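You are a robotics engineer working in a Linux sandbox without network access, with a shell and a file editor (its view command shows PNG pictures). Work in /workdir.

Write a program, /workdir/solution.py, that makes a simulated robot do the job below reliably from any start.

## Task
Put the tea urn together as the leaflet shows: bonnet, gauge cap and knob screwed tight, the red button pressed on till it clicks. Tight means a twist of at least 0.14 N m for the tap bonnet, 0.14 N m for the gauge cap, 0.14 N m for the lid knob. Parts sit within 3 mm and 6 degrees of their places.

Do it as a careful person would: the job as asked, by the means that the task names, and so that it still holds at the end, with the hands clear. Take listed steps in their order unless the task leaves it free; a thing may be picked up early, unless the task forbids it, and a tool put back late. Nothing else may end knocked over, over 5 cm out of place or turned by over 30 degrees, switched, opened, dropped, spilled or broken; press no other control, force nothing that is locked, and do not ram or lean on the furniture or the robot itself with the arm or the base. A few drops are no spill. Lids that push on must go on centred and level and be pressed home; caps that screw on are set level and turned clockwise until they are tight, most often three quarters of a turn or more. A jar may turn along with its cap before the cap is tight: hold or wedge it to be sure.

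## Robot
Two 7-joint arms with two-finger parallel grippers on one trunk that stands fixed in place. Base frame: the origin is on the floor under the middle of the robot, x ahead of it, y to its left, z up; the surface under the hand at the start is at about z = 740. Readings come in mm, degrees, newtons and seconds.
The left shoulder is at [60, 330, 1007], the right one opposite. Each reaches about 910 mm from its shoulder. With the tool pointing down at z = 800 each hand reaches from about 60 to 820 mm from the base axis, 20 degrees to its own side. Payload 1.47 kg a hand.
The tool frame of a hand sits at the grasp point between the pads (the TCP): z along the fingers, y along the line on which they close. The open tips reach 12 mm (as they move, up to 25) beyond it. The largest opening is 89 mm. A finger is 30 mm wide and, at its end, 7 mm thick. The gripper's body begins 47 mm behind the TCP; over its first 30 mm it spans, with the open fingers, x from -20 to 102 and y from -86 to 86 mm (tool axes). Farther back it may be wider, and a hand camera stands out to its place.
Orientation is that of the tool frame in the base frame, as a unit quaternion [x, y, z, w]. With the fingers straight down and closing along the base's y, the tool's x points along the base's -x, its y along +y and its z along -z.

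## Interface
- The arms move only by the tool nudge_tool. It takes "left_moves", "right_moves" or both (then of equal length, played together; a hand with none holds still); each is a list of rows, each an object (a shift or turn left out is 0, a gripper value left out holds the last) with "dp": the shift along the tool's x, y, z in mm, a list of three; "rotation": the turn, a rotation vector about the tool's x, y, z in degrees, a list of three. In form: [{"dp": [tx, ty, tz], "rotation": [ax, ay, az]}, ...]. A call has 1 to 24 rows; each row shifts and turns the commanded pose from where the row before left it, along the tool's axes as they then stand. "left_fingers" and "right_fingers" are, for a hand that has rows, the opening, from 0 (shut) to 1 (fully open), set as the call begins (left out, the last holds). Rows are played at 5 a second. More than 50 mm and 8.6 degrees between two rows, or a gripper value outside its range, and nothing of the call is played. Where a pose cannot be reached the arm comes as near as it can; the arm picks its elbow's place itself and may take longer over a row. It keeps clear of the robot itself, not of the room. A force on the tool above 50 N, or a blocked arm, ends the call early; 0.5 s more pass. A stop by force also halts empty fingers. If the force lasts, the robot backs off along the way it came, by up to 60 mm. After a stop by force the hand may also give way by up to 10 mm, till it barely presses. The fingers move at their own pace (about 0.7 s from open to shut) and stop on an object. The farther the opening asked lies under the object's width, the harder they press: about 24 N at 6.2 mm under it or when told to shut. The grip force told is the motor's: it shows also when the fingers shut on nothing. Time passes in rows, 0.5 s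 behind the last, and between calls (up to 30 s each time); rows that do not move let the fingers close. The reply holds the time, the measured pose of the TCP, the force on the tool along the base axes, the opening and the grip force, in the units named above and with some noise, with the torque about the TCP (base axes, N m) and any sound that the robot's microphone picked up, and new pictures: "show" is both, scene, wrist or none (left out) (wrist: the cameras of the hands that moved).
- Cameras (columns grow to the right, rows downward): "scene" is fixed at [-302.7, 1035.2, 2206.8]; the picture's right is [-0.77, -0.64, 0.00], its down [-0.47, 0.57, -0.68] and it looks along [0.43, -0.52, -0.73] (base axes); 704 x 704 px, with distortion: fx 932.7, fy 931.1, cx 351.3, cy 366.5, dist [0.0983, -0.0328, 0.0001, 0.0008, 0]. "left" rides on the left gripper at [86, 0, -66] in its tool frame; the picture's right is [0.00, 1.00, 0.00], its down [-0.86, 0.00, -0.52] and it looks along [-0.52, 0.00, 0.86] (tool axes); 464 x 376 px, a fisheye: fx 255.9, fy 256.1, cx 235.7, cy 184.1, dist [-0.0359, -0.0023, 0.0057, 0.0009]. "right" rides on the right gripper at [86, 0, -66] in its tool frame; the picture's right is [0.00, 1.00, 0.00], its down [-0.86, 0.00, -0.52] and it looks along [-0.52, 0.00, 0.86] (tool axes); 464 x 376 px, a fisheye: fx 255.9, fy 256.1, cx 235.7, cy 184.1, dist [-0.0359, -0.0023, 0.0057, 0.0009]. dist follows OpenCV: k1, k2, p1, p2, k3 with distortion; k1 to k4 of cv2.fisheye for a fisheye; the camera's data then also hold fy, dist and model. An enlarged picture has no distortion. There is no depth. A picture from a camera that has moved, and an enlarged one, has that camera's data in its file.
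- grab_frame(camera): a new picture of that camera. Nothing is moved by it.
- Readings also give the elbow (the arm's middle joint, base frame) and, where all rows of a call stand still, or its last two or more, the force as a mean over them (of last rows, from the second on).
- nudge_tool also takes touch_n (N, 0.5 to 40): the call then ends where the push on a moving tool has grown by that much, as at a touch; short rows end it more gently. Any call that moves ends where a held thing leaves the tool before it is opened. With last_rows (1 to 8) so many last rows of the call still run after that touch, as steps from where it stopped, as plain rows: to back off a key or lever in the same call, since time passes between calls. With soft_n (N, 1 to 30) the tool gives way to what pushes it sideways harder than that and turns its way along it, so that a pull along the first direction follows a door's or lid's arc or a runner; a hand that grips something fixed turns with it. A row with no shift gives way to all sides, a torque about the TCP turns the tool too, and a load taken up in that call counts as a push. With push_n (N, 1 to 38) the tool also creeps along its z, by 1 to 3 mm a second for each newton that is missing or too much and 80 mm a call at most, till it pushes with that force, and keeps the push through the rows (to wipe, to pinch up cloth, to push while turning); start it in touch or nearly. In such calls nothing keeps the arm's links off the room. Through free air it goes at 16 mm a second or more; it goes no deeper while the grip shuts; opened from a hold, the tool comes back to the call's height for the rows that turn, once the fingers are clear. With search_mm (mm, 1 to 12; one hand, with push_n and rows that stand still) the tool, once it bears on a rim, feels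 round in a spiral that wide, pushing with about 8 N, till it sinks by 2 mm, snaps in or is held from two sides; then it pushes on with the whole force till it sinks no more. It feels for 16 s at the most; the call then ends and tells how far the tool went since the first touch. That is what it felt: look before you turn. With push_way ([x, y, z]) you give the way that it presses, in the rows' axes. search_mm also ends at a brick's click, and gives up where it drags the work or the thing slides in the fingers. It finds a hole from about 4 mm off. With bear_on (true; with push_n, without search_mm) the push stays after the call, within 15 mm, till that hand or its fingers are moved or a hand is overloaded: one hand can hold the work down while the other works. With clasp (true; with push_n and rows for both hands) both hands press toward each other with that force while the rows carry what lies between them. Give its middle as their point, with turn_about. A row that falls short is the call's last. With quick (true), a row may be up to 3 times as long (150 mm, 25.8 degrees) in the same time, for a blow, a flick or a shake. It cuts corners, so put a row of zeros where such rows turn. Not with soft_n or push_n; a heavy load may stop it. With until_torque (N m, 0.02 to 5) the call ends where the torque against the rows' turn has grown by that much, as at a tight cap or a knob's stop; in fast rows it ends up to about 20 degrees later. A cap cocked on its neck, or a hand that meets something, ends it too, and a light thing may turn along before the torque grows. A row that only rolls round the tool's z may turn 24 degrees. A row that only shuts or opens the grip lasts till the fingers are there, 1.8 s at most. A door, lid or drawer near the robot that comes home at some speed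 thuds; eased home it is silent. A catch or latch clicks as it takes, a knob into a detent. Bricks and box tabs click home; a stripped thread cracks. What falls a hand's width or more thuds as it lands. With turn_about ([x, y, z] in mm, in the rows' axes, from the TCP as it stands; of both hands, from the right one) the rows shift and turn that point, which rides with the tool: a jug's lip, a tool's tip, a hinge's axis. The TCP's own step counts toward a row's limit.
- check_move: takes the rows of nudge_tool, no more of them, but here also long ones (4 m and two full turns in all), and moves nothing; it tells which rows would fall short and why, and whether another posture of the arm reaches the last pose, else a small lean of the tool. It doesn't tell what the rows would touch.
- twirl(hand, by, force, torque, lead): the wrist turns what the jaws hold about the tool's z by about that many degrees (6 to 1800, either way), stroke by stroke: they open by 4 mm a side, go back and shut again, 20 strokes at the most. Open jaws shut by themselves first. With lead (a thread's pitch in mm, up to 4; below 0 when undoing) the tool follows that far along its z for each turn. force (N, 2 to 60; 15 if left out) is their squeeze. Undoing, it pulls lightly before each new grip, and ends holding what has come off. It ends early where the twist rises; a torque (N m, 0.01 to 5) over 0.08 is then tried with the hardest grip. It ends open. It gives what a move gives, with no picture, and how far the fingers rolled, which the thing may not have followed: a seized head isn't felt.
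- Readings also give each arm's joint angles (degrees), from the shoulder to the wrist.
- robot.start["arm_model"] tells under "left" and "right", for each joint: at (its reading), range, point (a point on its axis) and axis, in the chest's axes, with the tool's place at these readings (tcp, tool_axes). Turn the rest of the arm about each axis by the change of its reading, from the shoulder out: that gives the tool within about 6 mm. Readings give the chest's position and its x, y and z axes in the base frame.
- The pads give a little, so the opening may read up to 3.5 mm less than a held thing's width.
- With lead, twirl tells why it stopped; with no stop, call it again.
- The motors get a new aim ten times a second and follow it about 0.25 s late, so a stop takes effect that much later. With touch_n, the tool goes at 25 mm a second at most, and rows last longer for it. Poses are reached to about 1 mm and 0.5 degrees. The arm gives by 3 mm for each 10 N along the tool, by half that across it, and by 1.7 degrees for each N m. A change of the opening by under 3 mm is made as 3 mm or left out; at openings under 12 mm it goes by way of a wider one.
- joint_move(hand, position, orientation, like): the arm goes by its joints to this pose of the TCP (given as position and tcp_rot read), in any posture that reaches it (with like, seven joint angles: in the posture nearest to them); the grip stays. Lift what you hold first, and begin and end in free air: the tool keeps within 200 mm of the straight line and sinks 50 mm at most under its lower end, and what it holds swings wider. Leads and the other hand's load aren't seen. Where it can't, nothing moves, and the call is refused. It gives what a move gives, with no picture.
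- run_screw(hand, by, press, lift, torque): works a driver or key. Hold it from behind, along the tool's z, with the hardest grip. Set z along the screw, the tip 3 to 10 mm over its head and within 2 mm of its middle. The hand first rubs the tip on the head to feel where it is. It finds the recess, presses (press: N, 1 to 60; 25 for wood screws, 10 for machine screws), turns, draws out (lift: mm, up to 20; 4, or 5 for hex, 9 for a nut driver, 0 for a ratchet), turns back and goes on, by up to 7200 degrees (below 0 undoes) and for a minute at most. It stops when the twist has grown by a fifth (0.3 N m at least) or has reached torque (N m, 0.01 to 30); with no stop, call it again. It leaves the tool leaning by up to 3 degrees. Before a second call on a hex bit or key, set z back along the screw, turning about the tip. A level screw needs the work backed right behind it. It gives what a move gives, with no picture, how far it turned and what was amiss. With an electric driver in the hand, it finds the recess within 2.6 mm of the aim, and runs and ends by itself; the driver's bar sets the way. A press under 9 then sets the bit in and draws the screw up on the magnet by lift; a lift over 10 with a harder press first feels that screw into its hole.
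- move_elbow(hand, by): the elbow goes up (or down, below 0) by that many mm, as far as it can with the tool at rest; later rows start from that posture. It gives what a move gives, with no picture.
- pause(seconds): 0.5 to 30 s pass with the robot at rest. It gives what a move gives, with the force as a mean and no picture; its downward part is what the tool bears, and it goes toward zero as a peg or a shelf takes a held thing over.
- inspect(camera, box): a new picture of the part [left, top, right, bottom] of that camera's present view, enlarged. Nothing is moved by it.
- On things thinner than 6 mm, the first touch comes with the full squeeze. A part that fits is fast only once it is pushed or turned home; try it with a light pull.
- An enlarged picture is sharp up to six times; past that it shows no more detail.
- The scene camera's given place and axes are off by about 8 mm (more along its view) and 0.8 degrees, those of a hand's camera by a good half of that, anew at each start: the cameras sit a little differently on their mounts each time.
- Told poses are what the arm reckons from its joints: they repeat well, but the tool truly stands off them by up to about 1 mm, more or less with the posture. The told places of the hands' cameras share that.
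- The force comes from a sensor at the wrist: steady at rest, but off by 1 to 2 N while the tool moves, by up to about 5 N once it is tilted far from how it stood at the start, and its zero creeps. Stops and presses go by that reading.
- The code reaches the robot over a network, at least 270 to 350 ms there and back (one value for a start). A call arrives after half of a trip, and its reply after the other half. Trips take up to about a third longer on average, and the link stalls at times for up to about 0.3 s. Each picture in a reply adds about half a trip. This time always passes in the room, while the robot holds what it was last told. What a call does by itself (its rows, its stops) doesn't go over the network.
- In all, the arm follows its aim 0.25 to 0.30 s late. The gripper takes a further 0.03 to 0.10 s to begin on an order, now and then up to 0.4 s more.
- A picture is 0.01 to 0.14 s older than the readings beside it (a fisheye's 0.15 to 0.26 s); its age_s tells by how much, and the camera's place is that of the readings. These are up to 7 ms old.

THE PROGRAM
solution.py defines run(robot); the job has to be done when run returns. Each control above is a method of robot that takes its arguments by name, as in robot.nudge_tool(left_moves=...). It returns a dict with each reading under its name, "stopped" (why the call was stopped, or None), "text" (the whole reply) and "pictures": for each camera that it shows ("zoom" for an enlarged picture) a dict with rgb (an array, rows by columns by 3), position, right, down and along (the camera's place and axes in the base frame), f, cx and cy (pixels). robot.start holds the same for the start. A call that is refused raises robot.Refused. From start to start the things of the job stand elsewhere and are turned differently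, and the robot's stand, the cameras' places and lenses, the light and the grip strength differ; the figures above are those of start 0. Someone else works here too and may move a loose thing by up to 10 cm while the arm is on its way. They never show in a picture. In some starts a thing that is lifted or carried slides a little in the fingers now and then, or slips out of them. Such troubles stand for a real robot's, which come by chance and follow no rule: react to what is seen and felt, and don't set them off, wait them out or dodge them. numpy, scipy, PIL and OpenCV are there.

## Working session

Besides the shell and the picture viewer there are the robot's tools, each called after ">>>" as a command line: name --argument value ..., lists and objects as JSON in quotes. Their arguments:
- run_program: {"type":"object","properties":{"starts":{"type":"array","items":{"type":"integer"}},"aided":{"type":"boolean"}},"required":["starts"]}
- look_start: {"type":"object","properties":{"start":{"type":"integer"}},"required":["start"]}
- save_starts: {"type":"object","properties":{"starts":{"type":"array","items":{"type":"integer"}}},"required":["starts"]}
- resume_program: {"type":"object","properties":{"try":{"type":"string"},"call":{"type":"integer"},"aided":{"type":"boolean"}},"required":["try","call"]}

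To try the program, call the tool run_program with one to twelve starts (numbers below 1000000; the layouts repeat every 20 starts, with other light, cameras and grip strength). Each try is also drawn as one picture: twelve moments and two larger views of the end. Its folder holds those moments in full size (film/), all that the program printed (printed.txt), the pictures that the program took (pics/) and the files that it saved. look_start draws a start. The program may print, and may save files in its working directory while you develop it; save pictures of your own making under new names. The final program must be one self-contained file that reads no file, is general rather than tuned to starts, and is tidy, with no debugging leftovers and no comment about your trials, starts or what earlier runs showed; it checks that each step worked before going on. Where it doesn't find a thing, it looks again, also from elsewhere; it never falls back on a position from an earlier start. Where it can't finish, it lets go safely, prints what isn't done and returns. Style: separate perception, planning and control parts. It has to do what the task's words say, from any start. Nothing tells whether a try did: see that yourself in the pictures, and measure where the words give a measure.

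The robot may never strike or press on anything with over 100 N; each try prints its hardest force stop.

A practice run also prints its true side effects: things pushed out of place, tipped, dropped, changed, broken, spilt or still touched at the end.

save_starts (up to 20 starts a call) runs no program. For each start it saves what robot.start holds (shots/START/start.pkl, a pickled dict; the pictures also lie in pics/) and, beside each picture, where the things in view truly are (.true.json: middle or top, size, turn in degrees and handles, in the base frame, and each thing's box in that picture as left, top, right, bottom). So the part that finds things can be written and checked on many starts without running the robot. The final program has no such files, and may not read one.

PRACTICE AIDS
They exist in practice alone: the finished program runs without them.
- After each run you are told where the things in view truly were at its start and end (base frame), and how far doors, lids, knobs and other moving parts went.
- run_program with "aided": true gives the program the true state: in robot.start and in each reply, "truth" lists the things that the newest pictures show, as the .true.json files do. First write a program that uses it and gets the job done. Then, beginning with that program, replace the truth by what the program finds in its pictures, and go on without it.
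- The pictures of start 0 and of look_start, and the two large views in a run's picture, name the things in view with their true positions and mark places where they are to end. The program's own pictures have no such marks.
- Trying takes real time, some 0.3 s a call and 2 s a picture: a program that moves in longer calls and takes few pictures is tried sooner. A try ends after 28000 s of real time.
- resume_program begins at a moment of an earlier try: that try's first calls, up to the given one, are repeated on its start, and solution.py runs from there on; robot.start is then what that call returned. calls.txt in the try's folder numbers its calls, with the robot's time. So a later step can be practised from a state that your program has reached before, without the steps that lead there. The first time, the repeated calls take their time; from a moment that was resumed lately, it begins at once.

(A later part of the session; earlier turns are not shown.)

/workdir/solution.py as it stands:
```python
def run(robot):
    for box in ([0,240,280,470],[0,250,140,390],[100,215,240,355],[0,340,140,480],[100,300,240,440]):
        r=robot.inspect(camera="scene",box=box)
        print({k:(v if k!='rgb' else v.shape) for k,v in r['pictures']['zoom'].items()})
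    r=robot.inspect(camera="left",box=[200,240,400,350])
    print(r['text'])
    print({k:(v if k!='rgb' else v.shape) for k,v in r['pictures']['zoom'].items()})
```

>>> run_program --starts '[0]'

```text
start 0: the program ran to its end; ended at 3 s after 6 calls; force stops 0; side effects: none; picture: runs/003_start0/film.png
truly, at the start (base frame, mm): drip pan middle [683.0, 403.0, 750.0], turned 112.0 degrees; drip grid middle [343.0, 351.0, 753.0], turned -9.0 degrees; tap plunger middle [479.0, 464.0, 763.0], turned -73.0 degrees; tap spring middle [573.0, -245.0, 746.0], turned 177.0 degrees; gauge tube middle [694.0, -327.0, 822.0], turned -84.0 degrees; pump stem middle [431.0, 355.0, 801.0], turned -149.0 degrees; leaf basket middle [645.0, 268.0, 762.0], turned 28.0 degrees; white filter disc middle [344.0, 230.0, 756.0], turned 2.0 degrees; water spreader middle [485.0, 243.0, 748.0], turned -90.0 degrees; sealing ring middle [425.0, -421.0, 745.0], turned -96.0 degrees; urn lid middle [413.0, -193.0, 759.0], turned -15.0 degrees; tap bonnet middle [302.0, -5.0, 748.0], turned 59.0 degrees; red tap button middle [712.0, 115.0, 747.0], turned 52.0 degrees; gauge cap middle [747.0, -434.0, 754.0], turned -143.0 degrees; lid knob middle [603.0, -192.0, 751.0], turned -129.0 degrees; tea urn middle [510.0, 32.0, 868.0], turned -90.0 degrees
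truly, at the end (base frame, mm): drip pan middle [683.0, 403.0, 750.0], turned 112.0 degrees; drip grid middle [343.0, 351.0, 753.0], turned -9.0 degrees; tap plunger middle [479.0, 464.0, 763.0], turned -73.0 degrees; tap spring middle [573.0, -245.0, 746.0], turned 177.0 degrees; gauge tube middle [694.0, -327.0, 822.0], turned -84.0 degrees; pump stem middle [431.0, 355.0, 801.0], turned -149.0 degrees; leaf basket middle [645.0, 268.0, 762.0], turned 28.0 degrees; white filter disc middle [344.0, 230.0, 756.0], turned 2.0 degrees; water spreader middle [485.0, 243.0, 748.0], turned -90.0 degrees; sealing ring middle [425.0, -421.0, 745.0], turned -96.0 degrees; urn lid middle [413.0, -193.0, 759.0], turned -15.0 degrees; tap bonnet middle [302.0, -5.0, 748.0], turned 59.0 degrees; red tap button middle [712.0, 115.0, 747.0], turned 52.0 degrees; gauge cap middle [747.0, -434.0, 754.0], turned -143.0 degrees; lid knob middle [603.0, -192.0, 751.0], turned -129.0 degrees; tea urn middle [510.0, 32.0, 868.0], turned -90.0 degrees
{'position': array([-302.7, 1035.2, 2206.8]), 'right': array([-0.771 , -0.6369,  0.    ]), 'down': array([-0.4673,  0.5657, -0.6794]), 'along': array([ 0.4327, -0.5238, -0.7337]), 'f': 2379.5, 'cx': 885.4, 'cy': 381.2, 'age_s': 0.113, 'rgb': (704, 704, 3)}
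{'position': array([-302.7, 1035.2, 2206.8]), 'right': array([-0.771 , -0.6369,  0.    ]), 'down': array([-0.4673,  0.5657, -0.6794]), 'along': array([ 0.4327, -0.5238, -0.7337]), 'f': 4709.7, 'cx': 1758.6, 'cy': 585.5, 'age_s': 0.119, 'rgb': (704, 704, 3)}
{'position': array([-302.7, 1035.2, 2206.8]), 'right': array([-0.771 , -0.6369,  0.    ]), 'down': array([-0.4673,  0.5657, -0.6794]), 'along': array([ 0.4327, -0.5238, -0.7337]), 'f': 4698.6, 'cx': 1260.3, 'cy': 761.7, 'age_s': 0.12, 'rgb': (704, 704, 3)}
{'position': array([-302.7, 1035.2, 2206.8]), 'right': array([-0.771 , -0.6369,  0.    ]), 'down': array([-0.4673,  0.5657, -0.6794]), 'along': array([ 0.4327, -0.5238, -0.7337]), 'f': 4709.7, 'cx': 1758.6, 'cy': 133.3, 'age_s': 0.112, 'rgb': (704, 704, 3)}
{'position': array([-302.7, 1035.2, 2206.8]), 'right': array([-0.771 , -0.6369,  0.    ]), 'down': array([-0.4673,  0.5657, -0.6794]), 'along': array([ 0.4327, -0.5238, -0.7337]), 'f': 4690.2, 'cx': 1259.1, 'cy': 334.5, 'age_s': 0.107, 'rgb': (704, 704, 3)}
1.60 times; it has an f, cx and cy of its own
{'position': array([ 326.2,  210.9, 1120.5]), 'right': array([-0.0026,  1.    , -0.0011]), 'down': array([0.8553, 0.0029, 0.5182]), 'along': array([ 5.182e-01,  4.000e-04, -8.553e-01]), 'f': 410.4, 'cx': 68.8, 'cy': -13.3, 'age_s': 0.183, 'rgb': (464, 464, 3)}
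```

```bash
cd /workdir; ls -R runs/003_start0; cat runs/003_start0/calls.txt
```

```text
runs/003_start0:
calls.txt
film
film.png
pics
printed.txt
solution.py

runs/003_start0/film:
00_0s.png
01_0s.png
02_0s.png
03_0s.png
04_0s.png
05_0s.png
06_3s.png
07_3s.png
08_3s.png
09_3s.png
10_3s.png
11_3s.png

runs/003_start0/pics:
000_left.json
000_left.png
000_right.json
000_right.png
000_scene.json
000_scene.png
001_zoom.json
001_zoom.png
002_zoom.json
002_zoom.png
003_zoom.json
003_zoom.png
004_zoom.json
004_zoom.png
005_zoom.json
005_zoom.png
006_zoom.json
006_zoom.png
1 0.2 s inspect
2 0.7 s inspect
3 1.3 s inspect
4 1.9 s inspect
5 2.4 s inspect
6 2.9 s inspect
```

View /workdir/runs/003_start0/film.png

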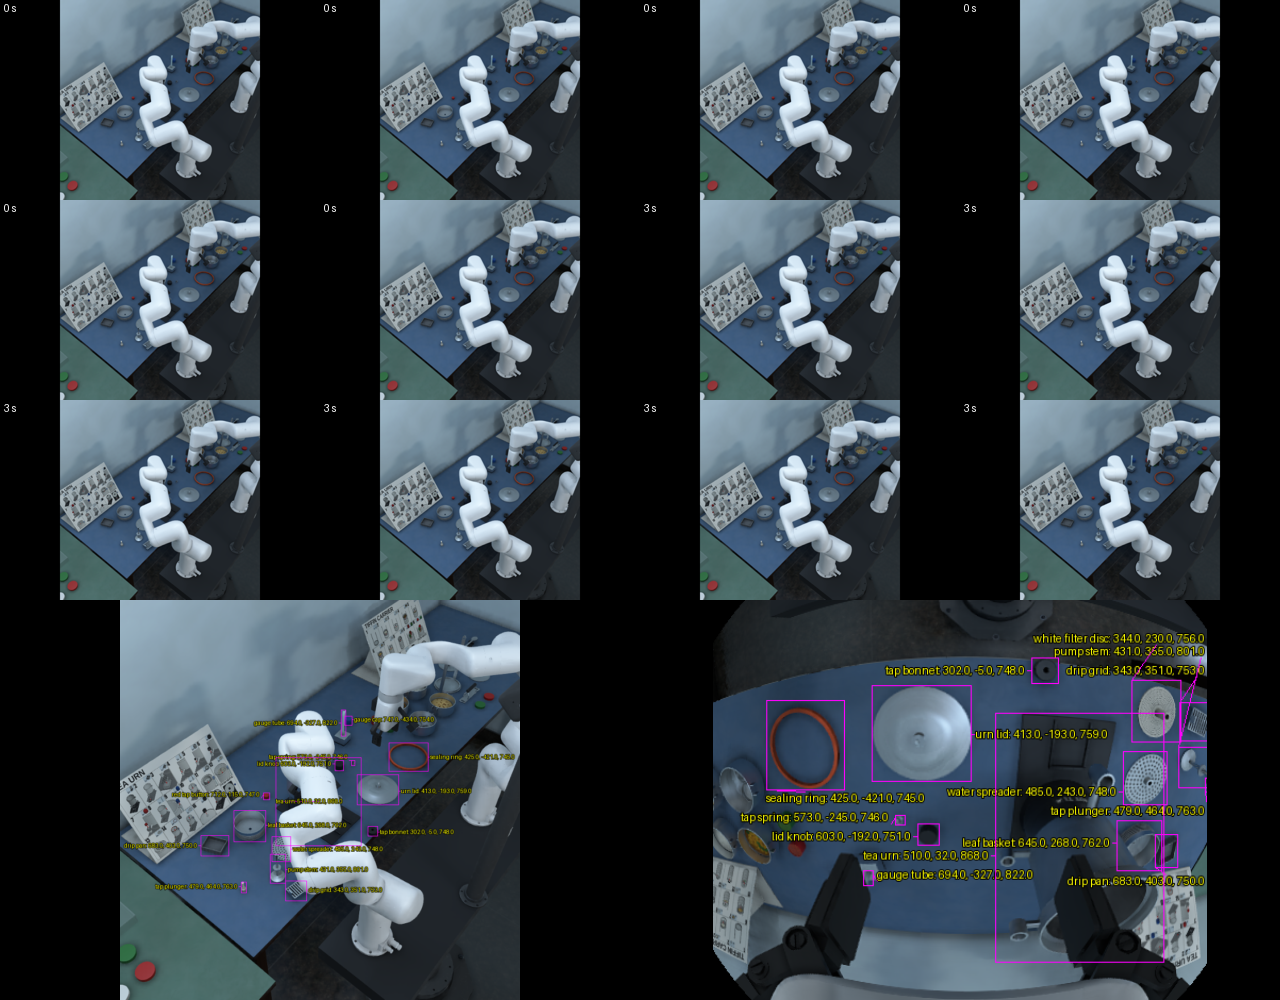

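View /workdir/runs/003_start0/pics/001_zoom.png

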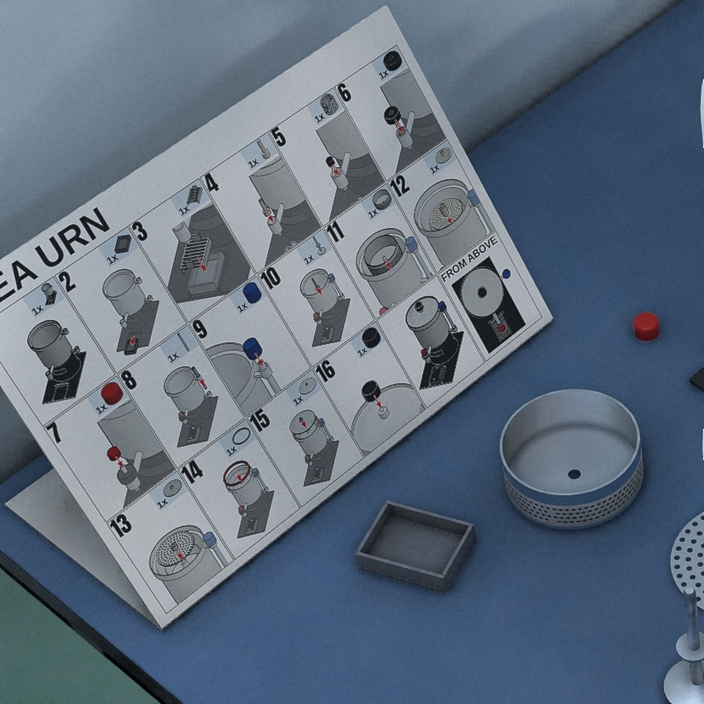

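```bash
cd /workdir; python3 - <<'E'
import cv2,numpy as np
a=[cv2.imread(f'runs/003_start0/pics/00{i}_zoom.png') for i in (2,3,4,5)]
cv2.imwrite('view/a.png',np.vstack([np.hstack(a[:2]),np.hstack(a[2:])]))
E
```

```text
(no output)
```

View /workdir/view/a.png

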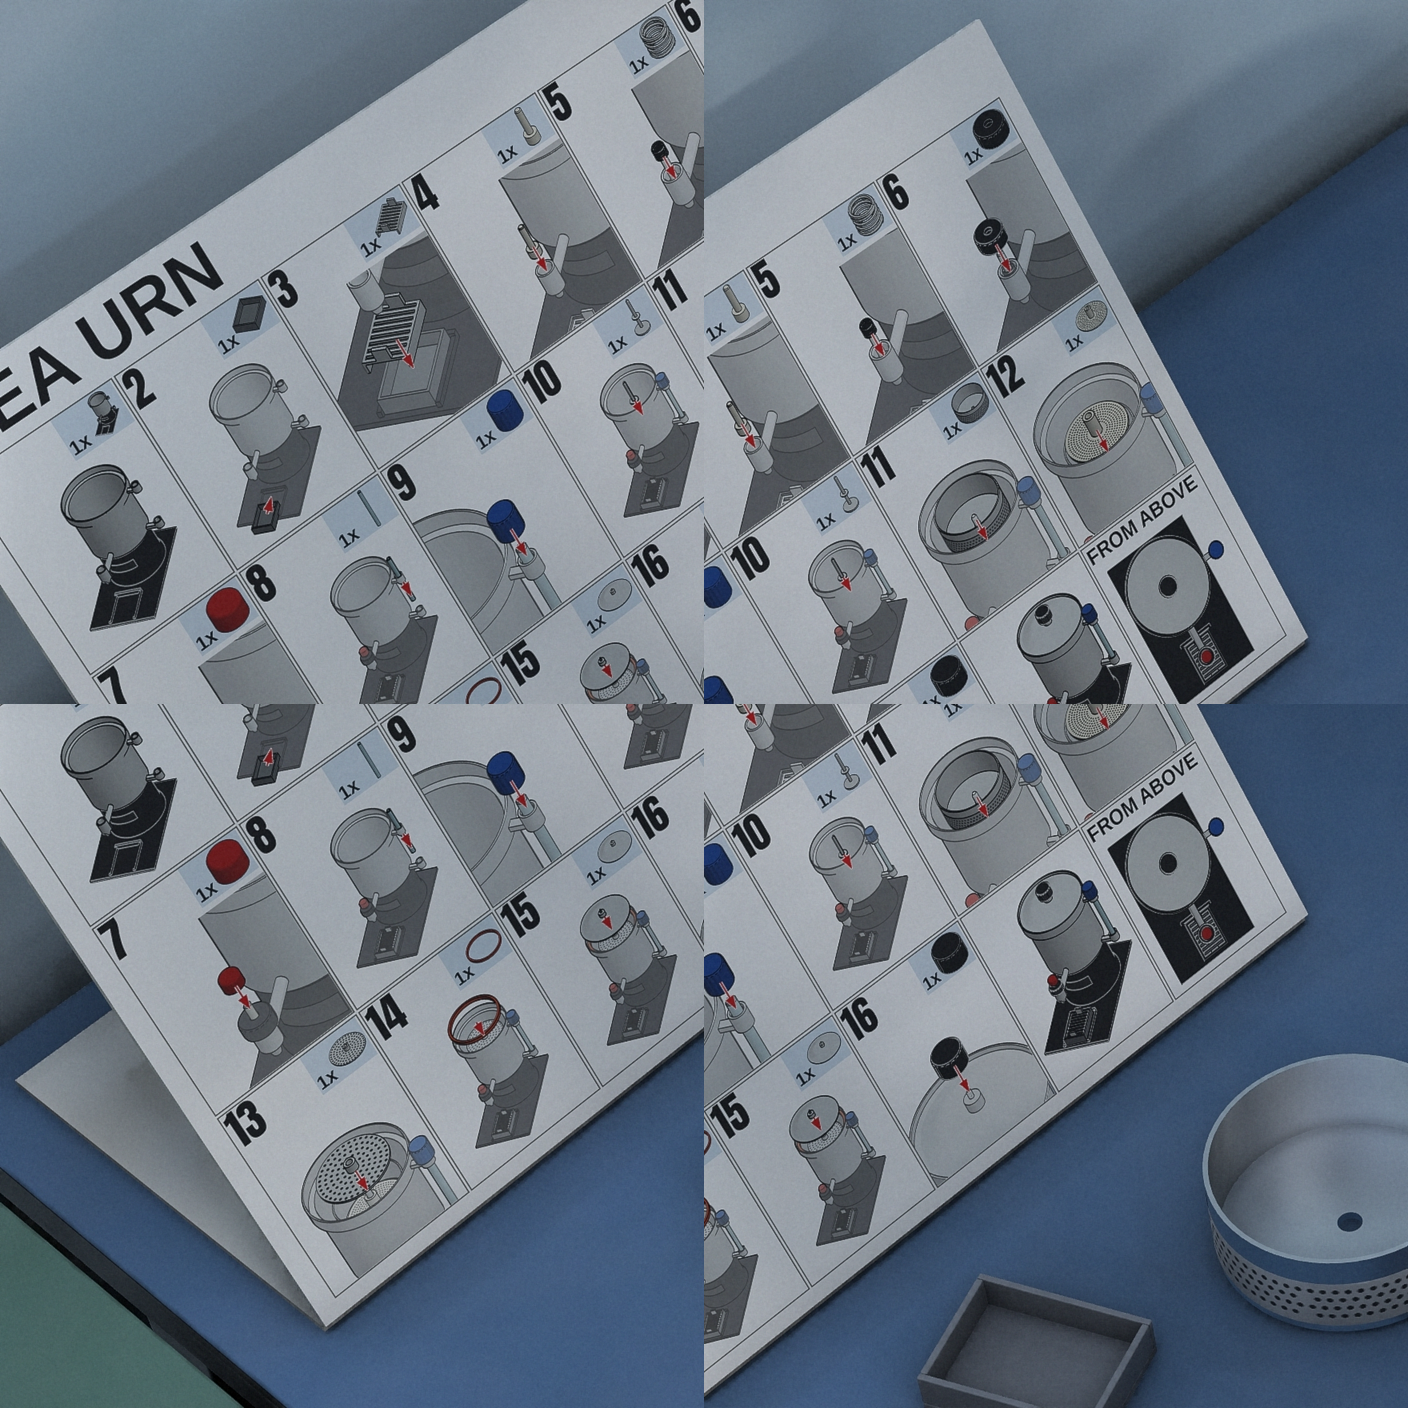

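```bash
cd /workdir; mkdir -p src exp; cat > exp/lib0.py <<'E'
import math, pickle
import numpy as np, cv2
from scipy.spatial.transform import Rotation as Rot

DOWN = np.diag([-1.0, 1.0, -1.0])
def rz(a): return Rot.from_euler('z', a, degrees=True).as_matrix()
def ry(a): return Rot.from_euler('y', a, degrees=True).as_matrix()
def rx(a): return Rot.from_euler('x', a, degrees=True).as_matrix()
def down(yaw=0, pitch=0): return rz(yaw) @ ry(-pitch) @ DOWN

class Hand:
    def __init__(s, robot, side):
        s.robot, s.side = robot, side
        s.take(robot.start)
        s.cp, s.cR = s.p.copy(), s.R.copy()
    def take(s, r):
        s.r = r
        s.p = np.array(r[s.side+'_position'], float)
        s.R = Rot.from_quat(r[s.side+'_tcp_rot']).as_matrix()
        s.f = np.array(r[s.side+'_contact_force']); s.m = np.array(r[s.side+'_moment'])
        s.gap = r[s.side+'_finger_gap']; s.grip = r[s.side+'_finger_force']; s.q = r[s.side+'_joint angles']
    def rows(s, poses, step, turn=8.0):
        out = []; p0, R0 = s.p, s.R
        for p1, R1 in poses:
            p1 = np.array(p1, float); R1 = R0 if R1 is None else R1
            rv = Rot.from_matrix(R0.T @ R1).as_rotvec()
            n = max(1, math.ceil(np.linalg.norm(p1-p0)/step), math.ceil(np.degrees(np.linalg.norm(rv))/turn))
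            for i in range(n):
                Ri = R0 @ Rot.from_rotvec(rv*i/n).as_matrix()
                out.append({'dp': (Ri.T @ (p1-p0)/n).tolist(), 'rotation': np.degrees(rv/n).tolist()})
            p0, R0 = p1, R1
        return out
    def go(s, p, R=None, step=45, gap=None, hold=0, quiet=False, **kw):
        rows = s.rows([(p, R)], step) + [{'dp':[0,0,0]}]*hold
        if gap is not None: kw[s.side+'_fingers'] = min(1, gap/89.0)
        while rows:
            r = s.robot.nudge_tool(**{s.side+'_moves': rows[:24]}, **kw); rows = rows[24:]
            s.take(r)
            if r['stopped']: break
        if not quiet: s.say('go', 'err', np.round(s.p-np.array(p),1))
        return r
    def say(s, *a):
        print(s.side[0], *a, 'p', s.p, 'f', s.f, 'm', s.m, 'gap', s.gap, s.grip, 'stop', s.r['stopped'])
    def fingers(s, gap, n=1):
        r = s.robot.nudge_tool(**{s.side+'_moves': [{'dp':[0,0,0]}]*n, s.side+'_fingers': min(1, gap/89.0)})
        s.take(r); s.say('fingers', gap); return r
    def frame(s):
        return s.robot.grab_frame(camera=s.side)['pictures'][s.side]

def project(c, P):
    P = np.atleast_2d(np.array(P, float)) - c['position']
    X = np.stack([P @ c['right'], P @ c['down'], P @ c['along']], -1)
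    x = X[:, :2]/X[:, 2:]
    m = c.get('model')
    if m == 'fisheye':
        r = np.hypot(X[:,0], X[:,1])+1e-9; t = np.arctan2(r, X[:,2]); k = c['dist']
        x = X[:, :2]/r[:,None]*(t*(1+k[0]*t**2+k[1]*t**4+k[2]*t**6+k[3]*t**8))[:,None]
    elif m == 'radial':
        k = c['dist']; r2 = (x**2).sum(1)
        x = x*(1+k[0]*r2+k[1]*r2**2)[:,None]
    return x*[c['f'], c.get('fy', c['f'])]+[c['cx'], c['cy']]

def zoom(robot, name, cam, P, half):
    u = project(cam, P)[0]
    h, w = cam['rgb'].shape[:2]
    u = np.clip(u, [half, half], [w-half, h-half])
    return robot.inspect(camera=name, box=[float(u[0]-half), float(u[1]-half), float(u[0]+half), float(u[1]+half)])['pictures']['zoom']
def truth(r): return {t['name']: t for t in (r['truth']['things'] if isinstance(r['truth'], dict) else r['truth'])}
E
cat > tools/mk.sh <<'E'
#!/bin/bash
cd /workdir; cat "$@" > solution.py
E
chmod +x tools/mk.sh
cat > exp/e1.py <<'E'
def run(robot):
    print(type(robot.start['truth']), str(robot.start['truth'])[:300])
    T = truth(robot.start)
    sc = robot.start['pictures']['scene']
    for n in ('drip pan','drip grid','tap plunger','pump stem','leaf basket','white filter disc','water spreader','tap bonnet'):
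        if n in T: zoom(robot,'scene',sc,T[n]['centre'],59)
    u = np.array(T['tea urn']['centre'])
    zoom(robot,'scene',sc,u,130)
    zoom(robot,'scene',sc,u+[-100,0,0],59)
    zoom(robot,'scene',sc,u+[-100,0,-100],59)
    zoom(robot,'scene',sc,u+[30,0,110],70)
E
tools/mk.sh exp/lib0.py exp/e1.py
```

```text
(no output)
```

>>> run_program --starts '[12]' --aided true

```text
start 12: the program ran to its end; ended at 6 s after 12 calls; force stops 0; side effects: none; picture: runs/004_start12/film.png
truly, at the start (base frame, mm): drip pan middle [499.0, 388.0, 750.0], turned 40.0 degrees; drip grid middle [272.0, 305.0, 753.0], turned 175.0 degrees; tap plunger middle [241.0, 170.0, 763.0], turned 6.0 degrees; tap spring middle [288.0, -269.0, 746.0], turned -138.0 degrees; gauge tube middle [585.0, -374.0, 822.0], turned -90.0 degrees; pump stem middle [299.0, 455.0, 801.0], turned -70.0 degrees; leaf basket middle [557.0, 153.0, 762.0], turned -109.0 degrees; white filter disc middle [378.0, 298.0, 756.0], turned -85.0 degrees; water spreader middle [337.0, 137.0, 748.0], turned -92.0 degrees; sealing ring middle [341.0, -548.0, 745.0], turned 1.0 degrees; urn lid middle [437.0, -280.0, 759.0], turned -78.0 degrees; tap bonnet middle [245.0, -218.0, 748.0], turned -70.0 degrees; red tap button middle [440.0, -416.0, 747.0], turned -67.0 degrees; gauge cap middle [652.0, -200.0, 754.0], turned 44.0 degrees; lid knob middle [611.0, -498.0, 751.0], turned 164.0 degrees; tea urn middle [410.0, -68.0, 868.0], turned -90.0 degrees
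truly, at the end (base frame, mm): drip pan middle [499.0, 388.0, 750.0], turned 40.0 degrees; drip grid middle [272.0, 305.0, 753.0], turned 175.0 degrees; tap plunger middle [241.0, 170.0, 763.0], turned 6.0 degrees; tap spring middle [288.0, -269.0, 746.0], turned -138.0 degrees; gauge tube middle [585.0, -374.0, 822.0], turned -90.0 degrees; pump stem middle [299.0, 455.0, 801.0], turned -70.0 degrees; leaf basket middle [557.0, 153.0, 762.0], turned -109.0 degrees; white filter disc middle [378.0, 298.0, 756.0], turned -85.0 degrees; water spreader middle [337.0, 137.0, 748.0], turned -92.0 degrees; sealing ring middle [341.0, -548.0, 745.0], turned 1.0 degrees; urn lid middle [437.0, -280.0, 759.0], turned -78.0 degrees; tap bonnet middle [245.0, -218.0, 748.0], turned -70.0 degrees; red tap button middle [440.0, -416.0, 747.0], turned -67.0 degrees; gauge cap middle [652.0, -200.0, 754.0], turned 44.0 degrees; lid knob middle [611.0, -498.0, 751.0], turned 164.0 degrees; tea urn middle [410.0, -68.0, 868.0], turned -90.0 degrees
<class 'list'> [{'name': 'drip pan', 'centre': [499.0, 388.0, 750.0], 'size': [56.0, 75.0, 20.0], 'yaw': 40.0, 'tilt': 0, 'foot_top_z': [740.0, 760.0]}, {'name': 'drip grid', 'centre': [272.0, 305.0, 753.0], 'size': [48.0, 67.0, 27.0], 'yaw': 175.0, 'tilt': 0, 'foot_top_z': [740.0, 767.0]}, {'name': 'tap plunger',
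```

```bash
cd /workdir; cat > tools/mont.py <<'E'
#!/usr/bin/env python3
"""mont.py out cols size files..."""
import sys,cv2,numpy as np,os
out,cols,size=sys.argv[1],int(sys.argv[2]),int(sys.argv[3])
ims=[]
for f in sys.argv[4:]:
    a=cv2.imread(f); h,w=a.shape[:2]; k=size/max(h,w)
    a=cv2.resize(a,(int(w*k),int(h*k)),interpolation=cv2.INTER_AREA if k<1 else cv2.INTER_CUBIC)
    if os.environ.get('ROT'): a=a[::-1,::-1].copy()
    if os.environ.get('GAMMA'): a=(255*(a/255.)**float(os.environ['GAMMA'])).astype(np.uint8)
    b=np.zeros((size,size,3),np.uint8); b[:a.shape[0],:a.shape[1]]=a
    cv2.putText(b,os.path.basename(f)[:-4],(4,16),0,0.5,(0,255,255),1); ims.append(b)
while len(ims)%cols: ims.append(np.zeros((size,size,3),np.uint8))
cv2.imwrite(out,np.vstack([np.hstack(ims[i:i+cols]) for i in range(0,len(ims),cols)]))
E
chmod +x tools/mont.py; GAMMA=0.7 tools/mont.py view/a.png 4 450 runs/004_start12/pics/*zoom.png
```

```text
(no output)
```

View /workdir/view/a.png

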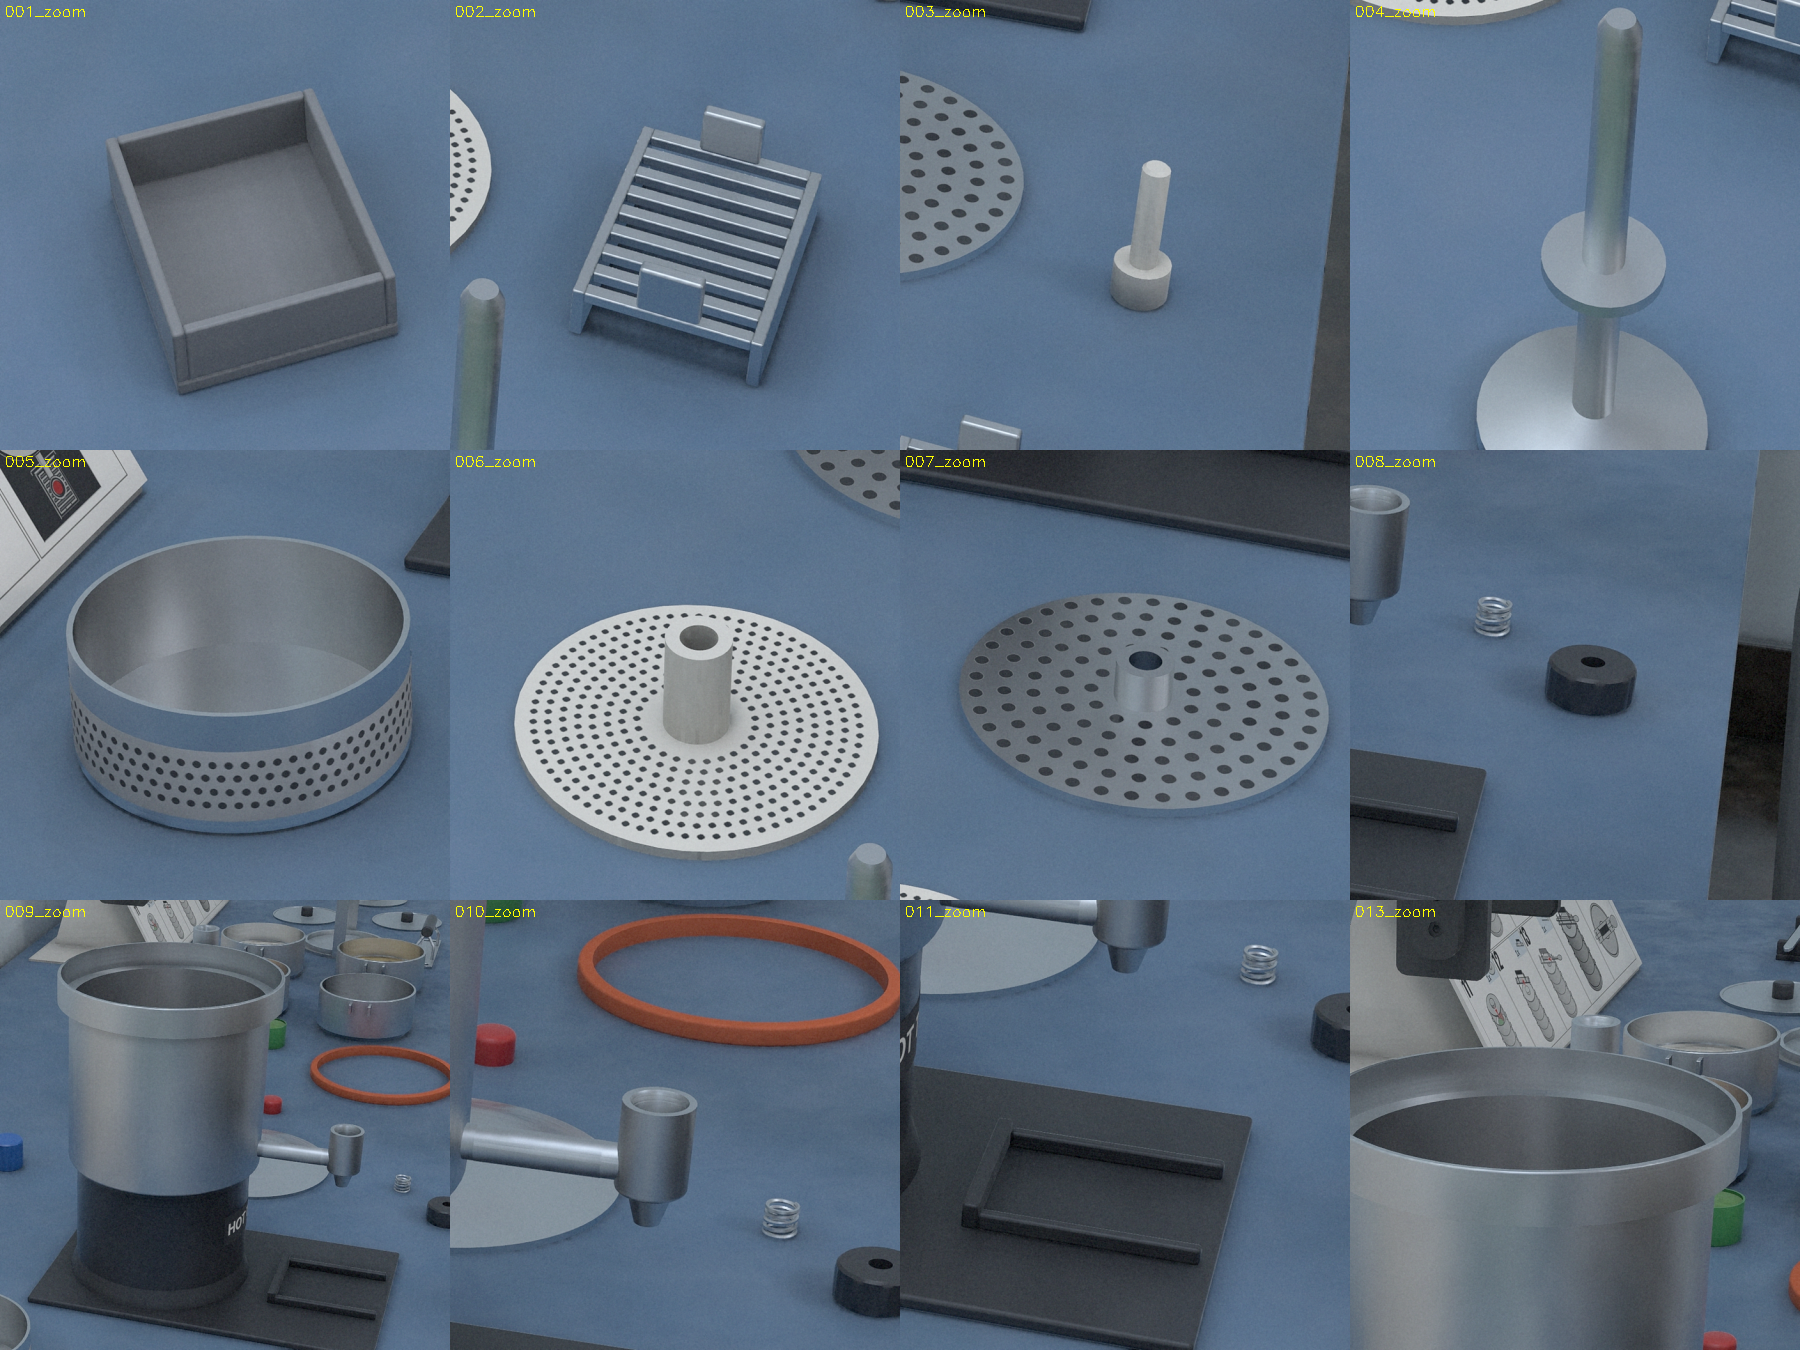

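```bash
cd /workdir; cat > exp/e2.py <<'E'
def run(robot):
    T = truth(robot.start)
    L, R = Hand(robot,'left'), Hand(robot,'right')
    u = np.array(T['tea urn']['centre'])
    sc = robot.start['pictures']['scene']
    L.go([350,350,1100], down(0))
    R.go([350,-350,1100], down(0))
    zoom(robot,'scene',sc,L.p+[0,0,60],160)
    L.go([350,350,1100], down(-60))
    zoom(robot,'scene',sc,L.p+[0,0,60],160)
    L.go([350,450,1100], down(0))
    # over the urn
    R.go([u[0]+60,u[1],1100], down(0)); c=R.frame()
    zoom(robot,'right',c,[u[0]+50,u[1],900],110)
    R.go([u[0]+130,u[1]+20,1080], down(0)); c=R.frame()
    zoom(robot,'right',c,[u[0]+50,u[1]+20,900],120)
    R.go([u[0]+80,u[1]-100,1070], down(0)); c=R.frame()
    zoom(robot,'right',c,[u[0]+80,u[1]-90,990],50)
    R.go([u[0]+60,u[1]-200,1070], down(60))
    R.go([u[0]+60,u[1]-200,950], down(60)); c=R.frame()
    zoom(robot,'right',c,[u[0]+80,u[1]-90,850],70)
    R.go([u[0]+60,u[1]-200,1070], down(60))
    R.go([u[0]-110,u[1],1070], down(0))
    R.go([u[0]-110,u[1],950], down(0)); c=R.frame()
    zoom(robot,'right',c,[u[0]-100,u[1]+20,870],50)
    zoom(robot,'right',c,[u[0]-100,u[1]+20,750],70)
    R.go([u[0]-110,u[1],1070], down(0))
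    for n in ('gauge tube','gauge cap','lid knob','urn lid','red tap button','tap bonnet','tap spring'):
        t=T[n]; p=np.array(t['centre']); top=t['foot_top_z'][1]
        R.go([p[0],p[1],1070], down(0))
        R.go([p[0],p[1],top+60], down(0)); c=R.frame()
        zoom(robot,'right',c,[p[0],p[1],top-5],120 if n in('urn lid','gauge tube') else 45)
        R.go([p[0],p[1],1070], down(0))
E
tools/mk.sh exp/lib0.py exp/e2.py
```

```text
(no output)
```

>>> run_program --starts '[12]' --aided true

```text
start 12: the program ran to its end; ended at 86 s after 61 calls; force stops 0; side effects: none; picture: runs/005_start12/film.png
truly, at the start (base frame, mm): drip pan middle [499.0, 388.0, 750.0], turned 40.0 degrees; drip grid middle [272.0, 305.0, 753.0], turned 175.0 degrees; tap plunger middle [241.0, 170.0, 763.0], turned 6.0 degrees; tap spring middle [288.0, -269.0, 746.0], turned -138.0 degrees; gauge tube middle [585.0, -374.0, 822.0], turned -90.0 degrees; pump stem middle [299.0, 455.0, 801.0], turned -70.0 degrees; leaf basket middle [557.0, 153.0, 762.0], turned -109.0 degrees; white filter disc middle [378.0, 298.0, 756.0], turned -85.0 degrees; water spreader middle [337.0, 137.0, 748.0], turned -92.0 degrees; sealing ring middle [341.0, -548.0, 745.0], turned 1.0 degrees; urn lid middle [437.0, -280.0, 759.0], turned -78.0 degrees; tap bonnet middle [245.0, -218.0, 748.0], turned -70.0 degrees; red tap button middle [440.0, -416.0, 747.0], turned -67.0 degrees; gauge cap middle [652.0, -200.0, 754.0], turned 44.0 degrees; lid knob middle [611.0, -498.0, 751.0], turned 164.0 degrees; tea urn middle [410.0, -68.0, 868.0], turned -90.0 degrees
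truly, at the end (base frame, mm): drip pan middle [499.0, 388.0, 750.0], turned 40.0 degrees; drip grid middle [272.0, 305.0, 753.0], turned 175.0 degrees; tap plunger middle [241.0, 170.0, 763.0], turned 6.0 degrees; tap spring middle [288.0, -269.0, 746.0], turned -138.0 degrees; gauge tube middle [585.0, -374.0, 822.0], turned -90.0 degrees; pump stem middle [299.0, 455.0, 801.0], turned -70.0 degrees; leaf basket middle [557.0, 153.0, 762.0], turned -109.0 degrees; white filter disc middle [378.0, 298.0, 756.0], turned -85.0 degrees; water spreader middle [337.0, 137.0, 748.0], turned -92.0 degrees; sealing ring middle [341.0, -548.0, 745.0], turned 1.0 degrees; urn lid middle [437.0, -280.0, 759.0], turned -78.0 degrees; tap bonnet middle [245.0, -218.0, 748.0], turned -70.0 degrees; red tap button middle [440.0, -416.0, 747.0], turned -67.0 degrees; gauge cap middle [652.0, -200.0, 754.0], turned 44.0 degrees; lid knob middle [613.0, -445.0, 751.0], turned 162.0 degrees; tea urn middle [410.0, -68.0, 868.0], turned -90.0 degrees
r go err [0.2 0.  0.8] p [ 300.2  -68.  1070.8] f [ 0.  -0.2 -0.3] m [0.03 0.   0.  ] gap 88.8 0.1 stop None
r go err [-0.5 -0.5 -2. ] p [ 584.5 -374.5 1068. ] f [ 0.1 -0.2  0.1] m [ 0.05 -0.01  0.  ] gap 88.8 0.0 stop None
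r go err [-0.6 -0.9 -0.5] p [ 584.4 -374.9  959.5] f [-0.5 -0.6 -0.4] m [ 0.1  -0.08  0.01] gap 88.8 0.1 stop None
r go err [0.5 0.1 0.4] p [ 585.5 -373.9 1070.4] f [ 0.1 -0.2  0. ] m [ 0.03  0.01 -0.01] gap 88.8 0.1 stop None
r go err [-0.9 -0.1 -0.7] p [ 651.1 -200.1 1069.3] f [-0.1 -0.7 -0.1] m [ 0.09 -0.03  0.01] gap 88.8 0.1 stop None
r go err [0.1 1.3 1. ] p [ 652.1 -198.7  829. ] f [-0.2 -0.6  0. ] m [ 0.08 -0.04  0.01] gap 88.8 0.1 stop None
r go err [ 0.6 -0.7 -0.3] p [ 652.6 -200.7 1069.7] f [-0.2 -0.7  0.5] m [ 0.09 -0.03 -0.02] gap 88.8 0.0 stop None
r go err [ 1.2  1.2 -0.6] p [ 612.2 -496.8 1069.4] f [-0.2 -0.3 -0.2] m [ 0.04 -0.05  0.  ] gap 88.8 0.0 stop None
r go err [-1.5 -0.8  0.5] p [ 609.5 -498.8  822.5] f [-0.2 -0.6  0.3] m [ 0.08 -0.04  0.  ] gap 88.8 0.1 stop None
r go err [ 1.9  0.5 -0.3] p [ 612.9 -497.5 1069.7] f [ 0.  -0.2 -0.6] m [ 0.04 -0.02  0.  ] gap 88.8 0.0 stop None
r go err [0.3 0.  1.4] p [ 437.3 -280.  1071.4] f [-0.4 -0.7 -0.1] m [ 0.09 -0.03  0.01] gap 88.8 0.0 stop None
r go err [-0.9  0.   0.2] p [ 436.1 -280.   839.2] f [ 0.1 -0.1 -0.3] m [0.02 0.01 0.  ] gap 88.8 0.1 stop None
r go err [-0.2 -0.9  0.3] p [ 436.8 -280.9 1070.3] f [ 0.1 -0.3 -0.2] m [ 0.04 -0.01  0.  ] gap 88.8 0.1 stop None
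r go err [1.1 0.2 0.1] p [ 441.1 -415.8 1070.1] f [ 0.  -0.3 -0.1] m [ 0.07 -0.01  0.  ] gap 88.8 0.1 stop None
r go err [-1.3  0.4 -1. ] p [ 438.7 -415.6  813. ] f [-0.2 -0.8 -0.2] m [ 0.11 -0.04  0.  ] gap 88.8 0.1 stop None
r go err [-0.1  0.1  0.9] p [ 439.9 -415.9 1070.9] f [ 0.3 -0.1  0. ] m [0.02 0.04 0.  ] gap 88.8 0.0 stop None
r go err [-1.1 -0.6  0.3] p [ 243.9 -218.6 1070.3] f [-0.4 -0.4  0.1] m [ 0.06 -0.05 -0.01] gap 88.8 0.1 stop None
r go err [-1.6  0.8 40.6] p [ 243.4 -217.2  856.6] f [-0.2 -0.3  0.2] m [ 0.04 -0.03  0.  ] gap 88.8 0.1 stop None
r go err [0.5 0.  0.2] p [ 245.5 -218.  1070.2] f [ 0.  -0.4  0.2] m [ 0.06 -0.02  0.  ] gap 88.8 0.0 stop None
r go err [-0.5  0.1 -0.8] p [ 287.5 -268.9 1069.2] f [ 0.   0.1 -0.3] m [-0.01 -0.01 -0.01] gap 88.8 0.1 stop None
r go err [ 0.2 -0.1  0. ] p [ 288.2 -269.1  813. ] f [-0.1 -0.4 -0.1] m [ 0.05 -0.03  0.  ] gap 88.8 0.0 stop None
r go err [-0.9 -1.   0.6] p [ 287.1 -270.  1070.6] f [ 0.  -0.1  0.3] m [0.03 0.01 0.  ] gap 88.8 0.0 stop None
```

```bash
cd /workdir; ls runs; ls runs/005*/pics | grep png | tr '\n' ' '
```

```text
002_start1
003_start0
004_start12
005_start12
000_left.png 000_right.png 000_scene.png 003_zoom.png 006_zoom.png 010_right.png 011_zoom.png 013_right.png 014_zoom.png 016_right.png 018_zoom.png 021_right.png 022_zoom.png 028_right.png 029_zoom.png 030_zoom.png 035_right.png 036_zoom.png 041_right.png 042_zoom.png 048_right.png 049_zoom.png 054_right.png 055_zoom.png 060_right.png 061_zoom.png 067_right.png 068_zoom.png 073_right.png 074_zoom.png 
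```

```bash
cd /workdir; GAMMA=0.7 tools/mont.py view/a.png 4 464 runs/005_start12/pics/*zoom.png; head -20 runs/005_start12/printed.txt
```

```text
l go err [ 0.2 -1.4  0.3] p [ 350.2  348.6 1100.3] f [ 0.2  0.1 -0.1] m [-0.01  0.04  0.01] gap 88.8 0.2 stop None
r go err [-0.2 -0.1  0.4] p [ 349.8 -350.1 1100.4] f [ 0.6 -0.4 -0.3] m [0.07 0.09 0.01] gap 88.8 0.1 stop None
l go err [-0.7  1.4  0.5] p [ 349.3  351.4 1100.5] f [0.  0.2 0.2] m [-0.04  0.    0.  ] gap 88.8 0.0 stop None
l go err [ 0.7 -0.6 -0.3] p [ 350.7  449.4 1099.7] f [0.1 0.1 0. ] m [-0.02  0.02 -0.01] gap 88.8 0.1 stop None
r go err [ 1.1 -0.6 -0.6] p [ 471.1  -68.6 1099.4] f [ 0.1 -0.9 -0.3] m [ 0.11 -0.01  0.01] gap 88.8 0.0 stop None
r go err [-0.2 -0.5 -0.3] p [ 539.8  -48.5 1079.7] f [ 0.2  0.1 -0.5] m [-0.01  0.03  0.  ] gap 88.8 0.1 stop None
r go err [ 0.3  0.6 -0.5] p [ 490.3 -167.4 1069.5] f [-0.2  0.2  0. ] m [-0.01 -0.03  0.01] gap 88.8 0.1 stop None
r go err [-0.3 -0.2  0.3] p [ 469.7 -268.2 1070.3] f [-0.1  0.  -0.4] m [ 0.   -0.01  0.01] gap 88.8 0.0 stop None
r go err [ 0.2 -0.7  0.3] p [ 470.2 -268.7  950.3] f [-0.2 -0.5 -0.4] m [ 0.06 -0.04  0.01] gap 88.8 0.0 stop None
r go err [0.2 0.1 0.5] p [ 470.2 -267.9 1070.5] f [ 0.4 -0.4 -0.3] m [0.06 0.05 0.  ] gap 88.8 0.1 stop None
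r go err [-1.1 -0.8 -0.2] p [ 298.9  -68.8 1069.8] f [-0.3 -0.4 -0.3] m [ 0.07 -0.05  0.  ] gap 88.8 0.0 stop None
r go err [ 0.  -0.6 27.7] p [300.  -68.6 977.7] f [ 0.1 -0.5 -0.1] m [0.07 0.01 0.01] gap 88.8 0.0 stop None
r go err [0.2 0.  0.8] p [ 300.2  -68.  1070.8] f [ 0.  -0.2 -0.3] m [0.03 0.   0.  ] gap 88.8 0.1 stop None
r go err [-0.5 -0.5 -2. ] p [ 584.5 -374.5 1068. ] f [ 0.1 -0.2  0.1] m [ 0.05 -0.01  0.  ] gap 88.8 0.0 stop None
r go err [-0.6 -0.9 -0.5] p [ 584.4 -374.9  959.5] f [-0.5 -0.6 -0.4] m [ 0.1  -0.08  0.01] gap 88.8 0.1 stop None
r go err [0.5 0.1 0.4] p [ 585.5 -373.9 1070.4] f [ 0.1 -0.2  0. ] m [ 0.03  0.01 -0.01] gap 88.8 0.1 stop None
r go err [-0.9 -0.1 -0.7] p [ 651.1 -200.1 1069.3] f [-0.1 -0.7 -0.1] m [ 0.09 -0.03  0.01] gap 88.8 0.1 stop None
r go err [0.1 1.3 1. ] p [ 652.1 -198.7  829. ] f [-0.2 -0.6  0. ] m [ 0.08 -0.04  0.01] gap 88.8 0.1 stop None
r go err [ 0.6 -0.7 -0.3] p [ 652.6 -200.7 1069.7] f [-0.2 -0.7  0.5] m [ 0.09 -0.03 -0.02] gap 88.8 0.0 stop None
r go err [ 1.2  1.2 -0.6] p [ 612.2 -496.8 1069.4] f [-0.2 -0.3 -0.2] m [ 0.04 -0.05  0.  ] gap 88.8 0.0 stop None
```

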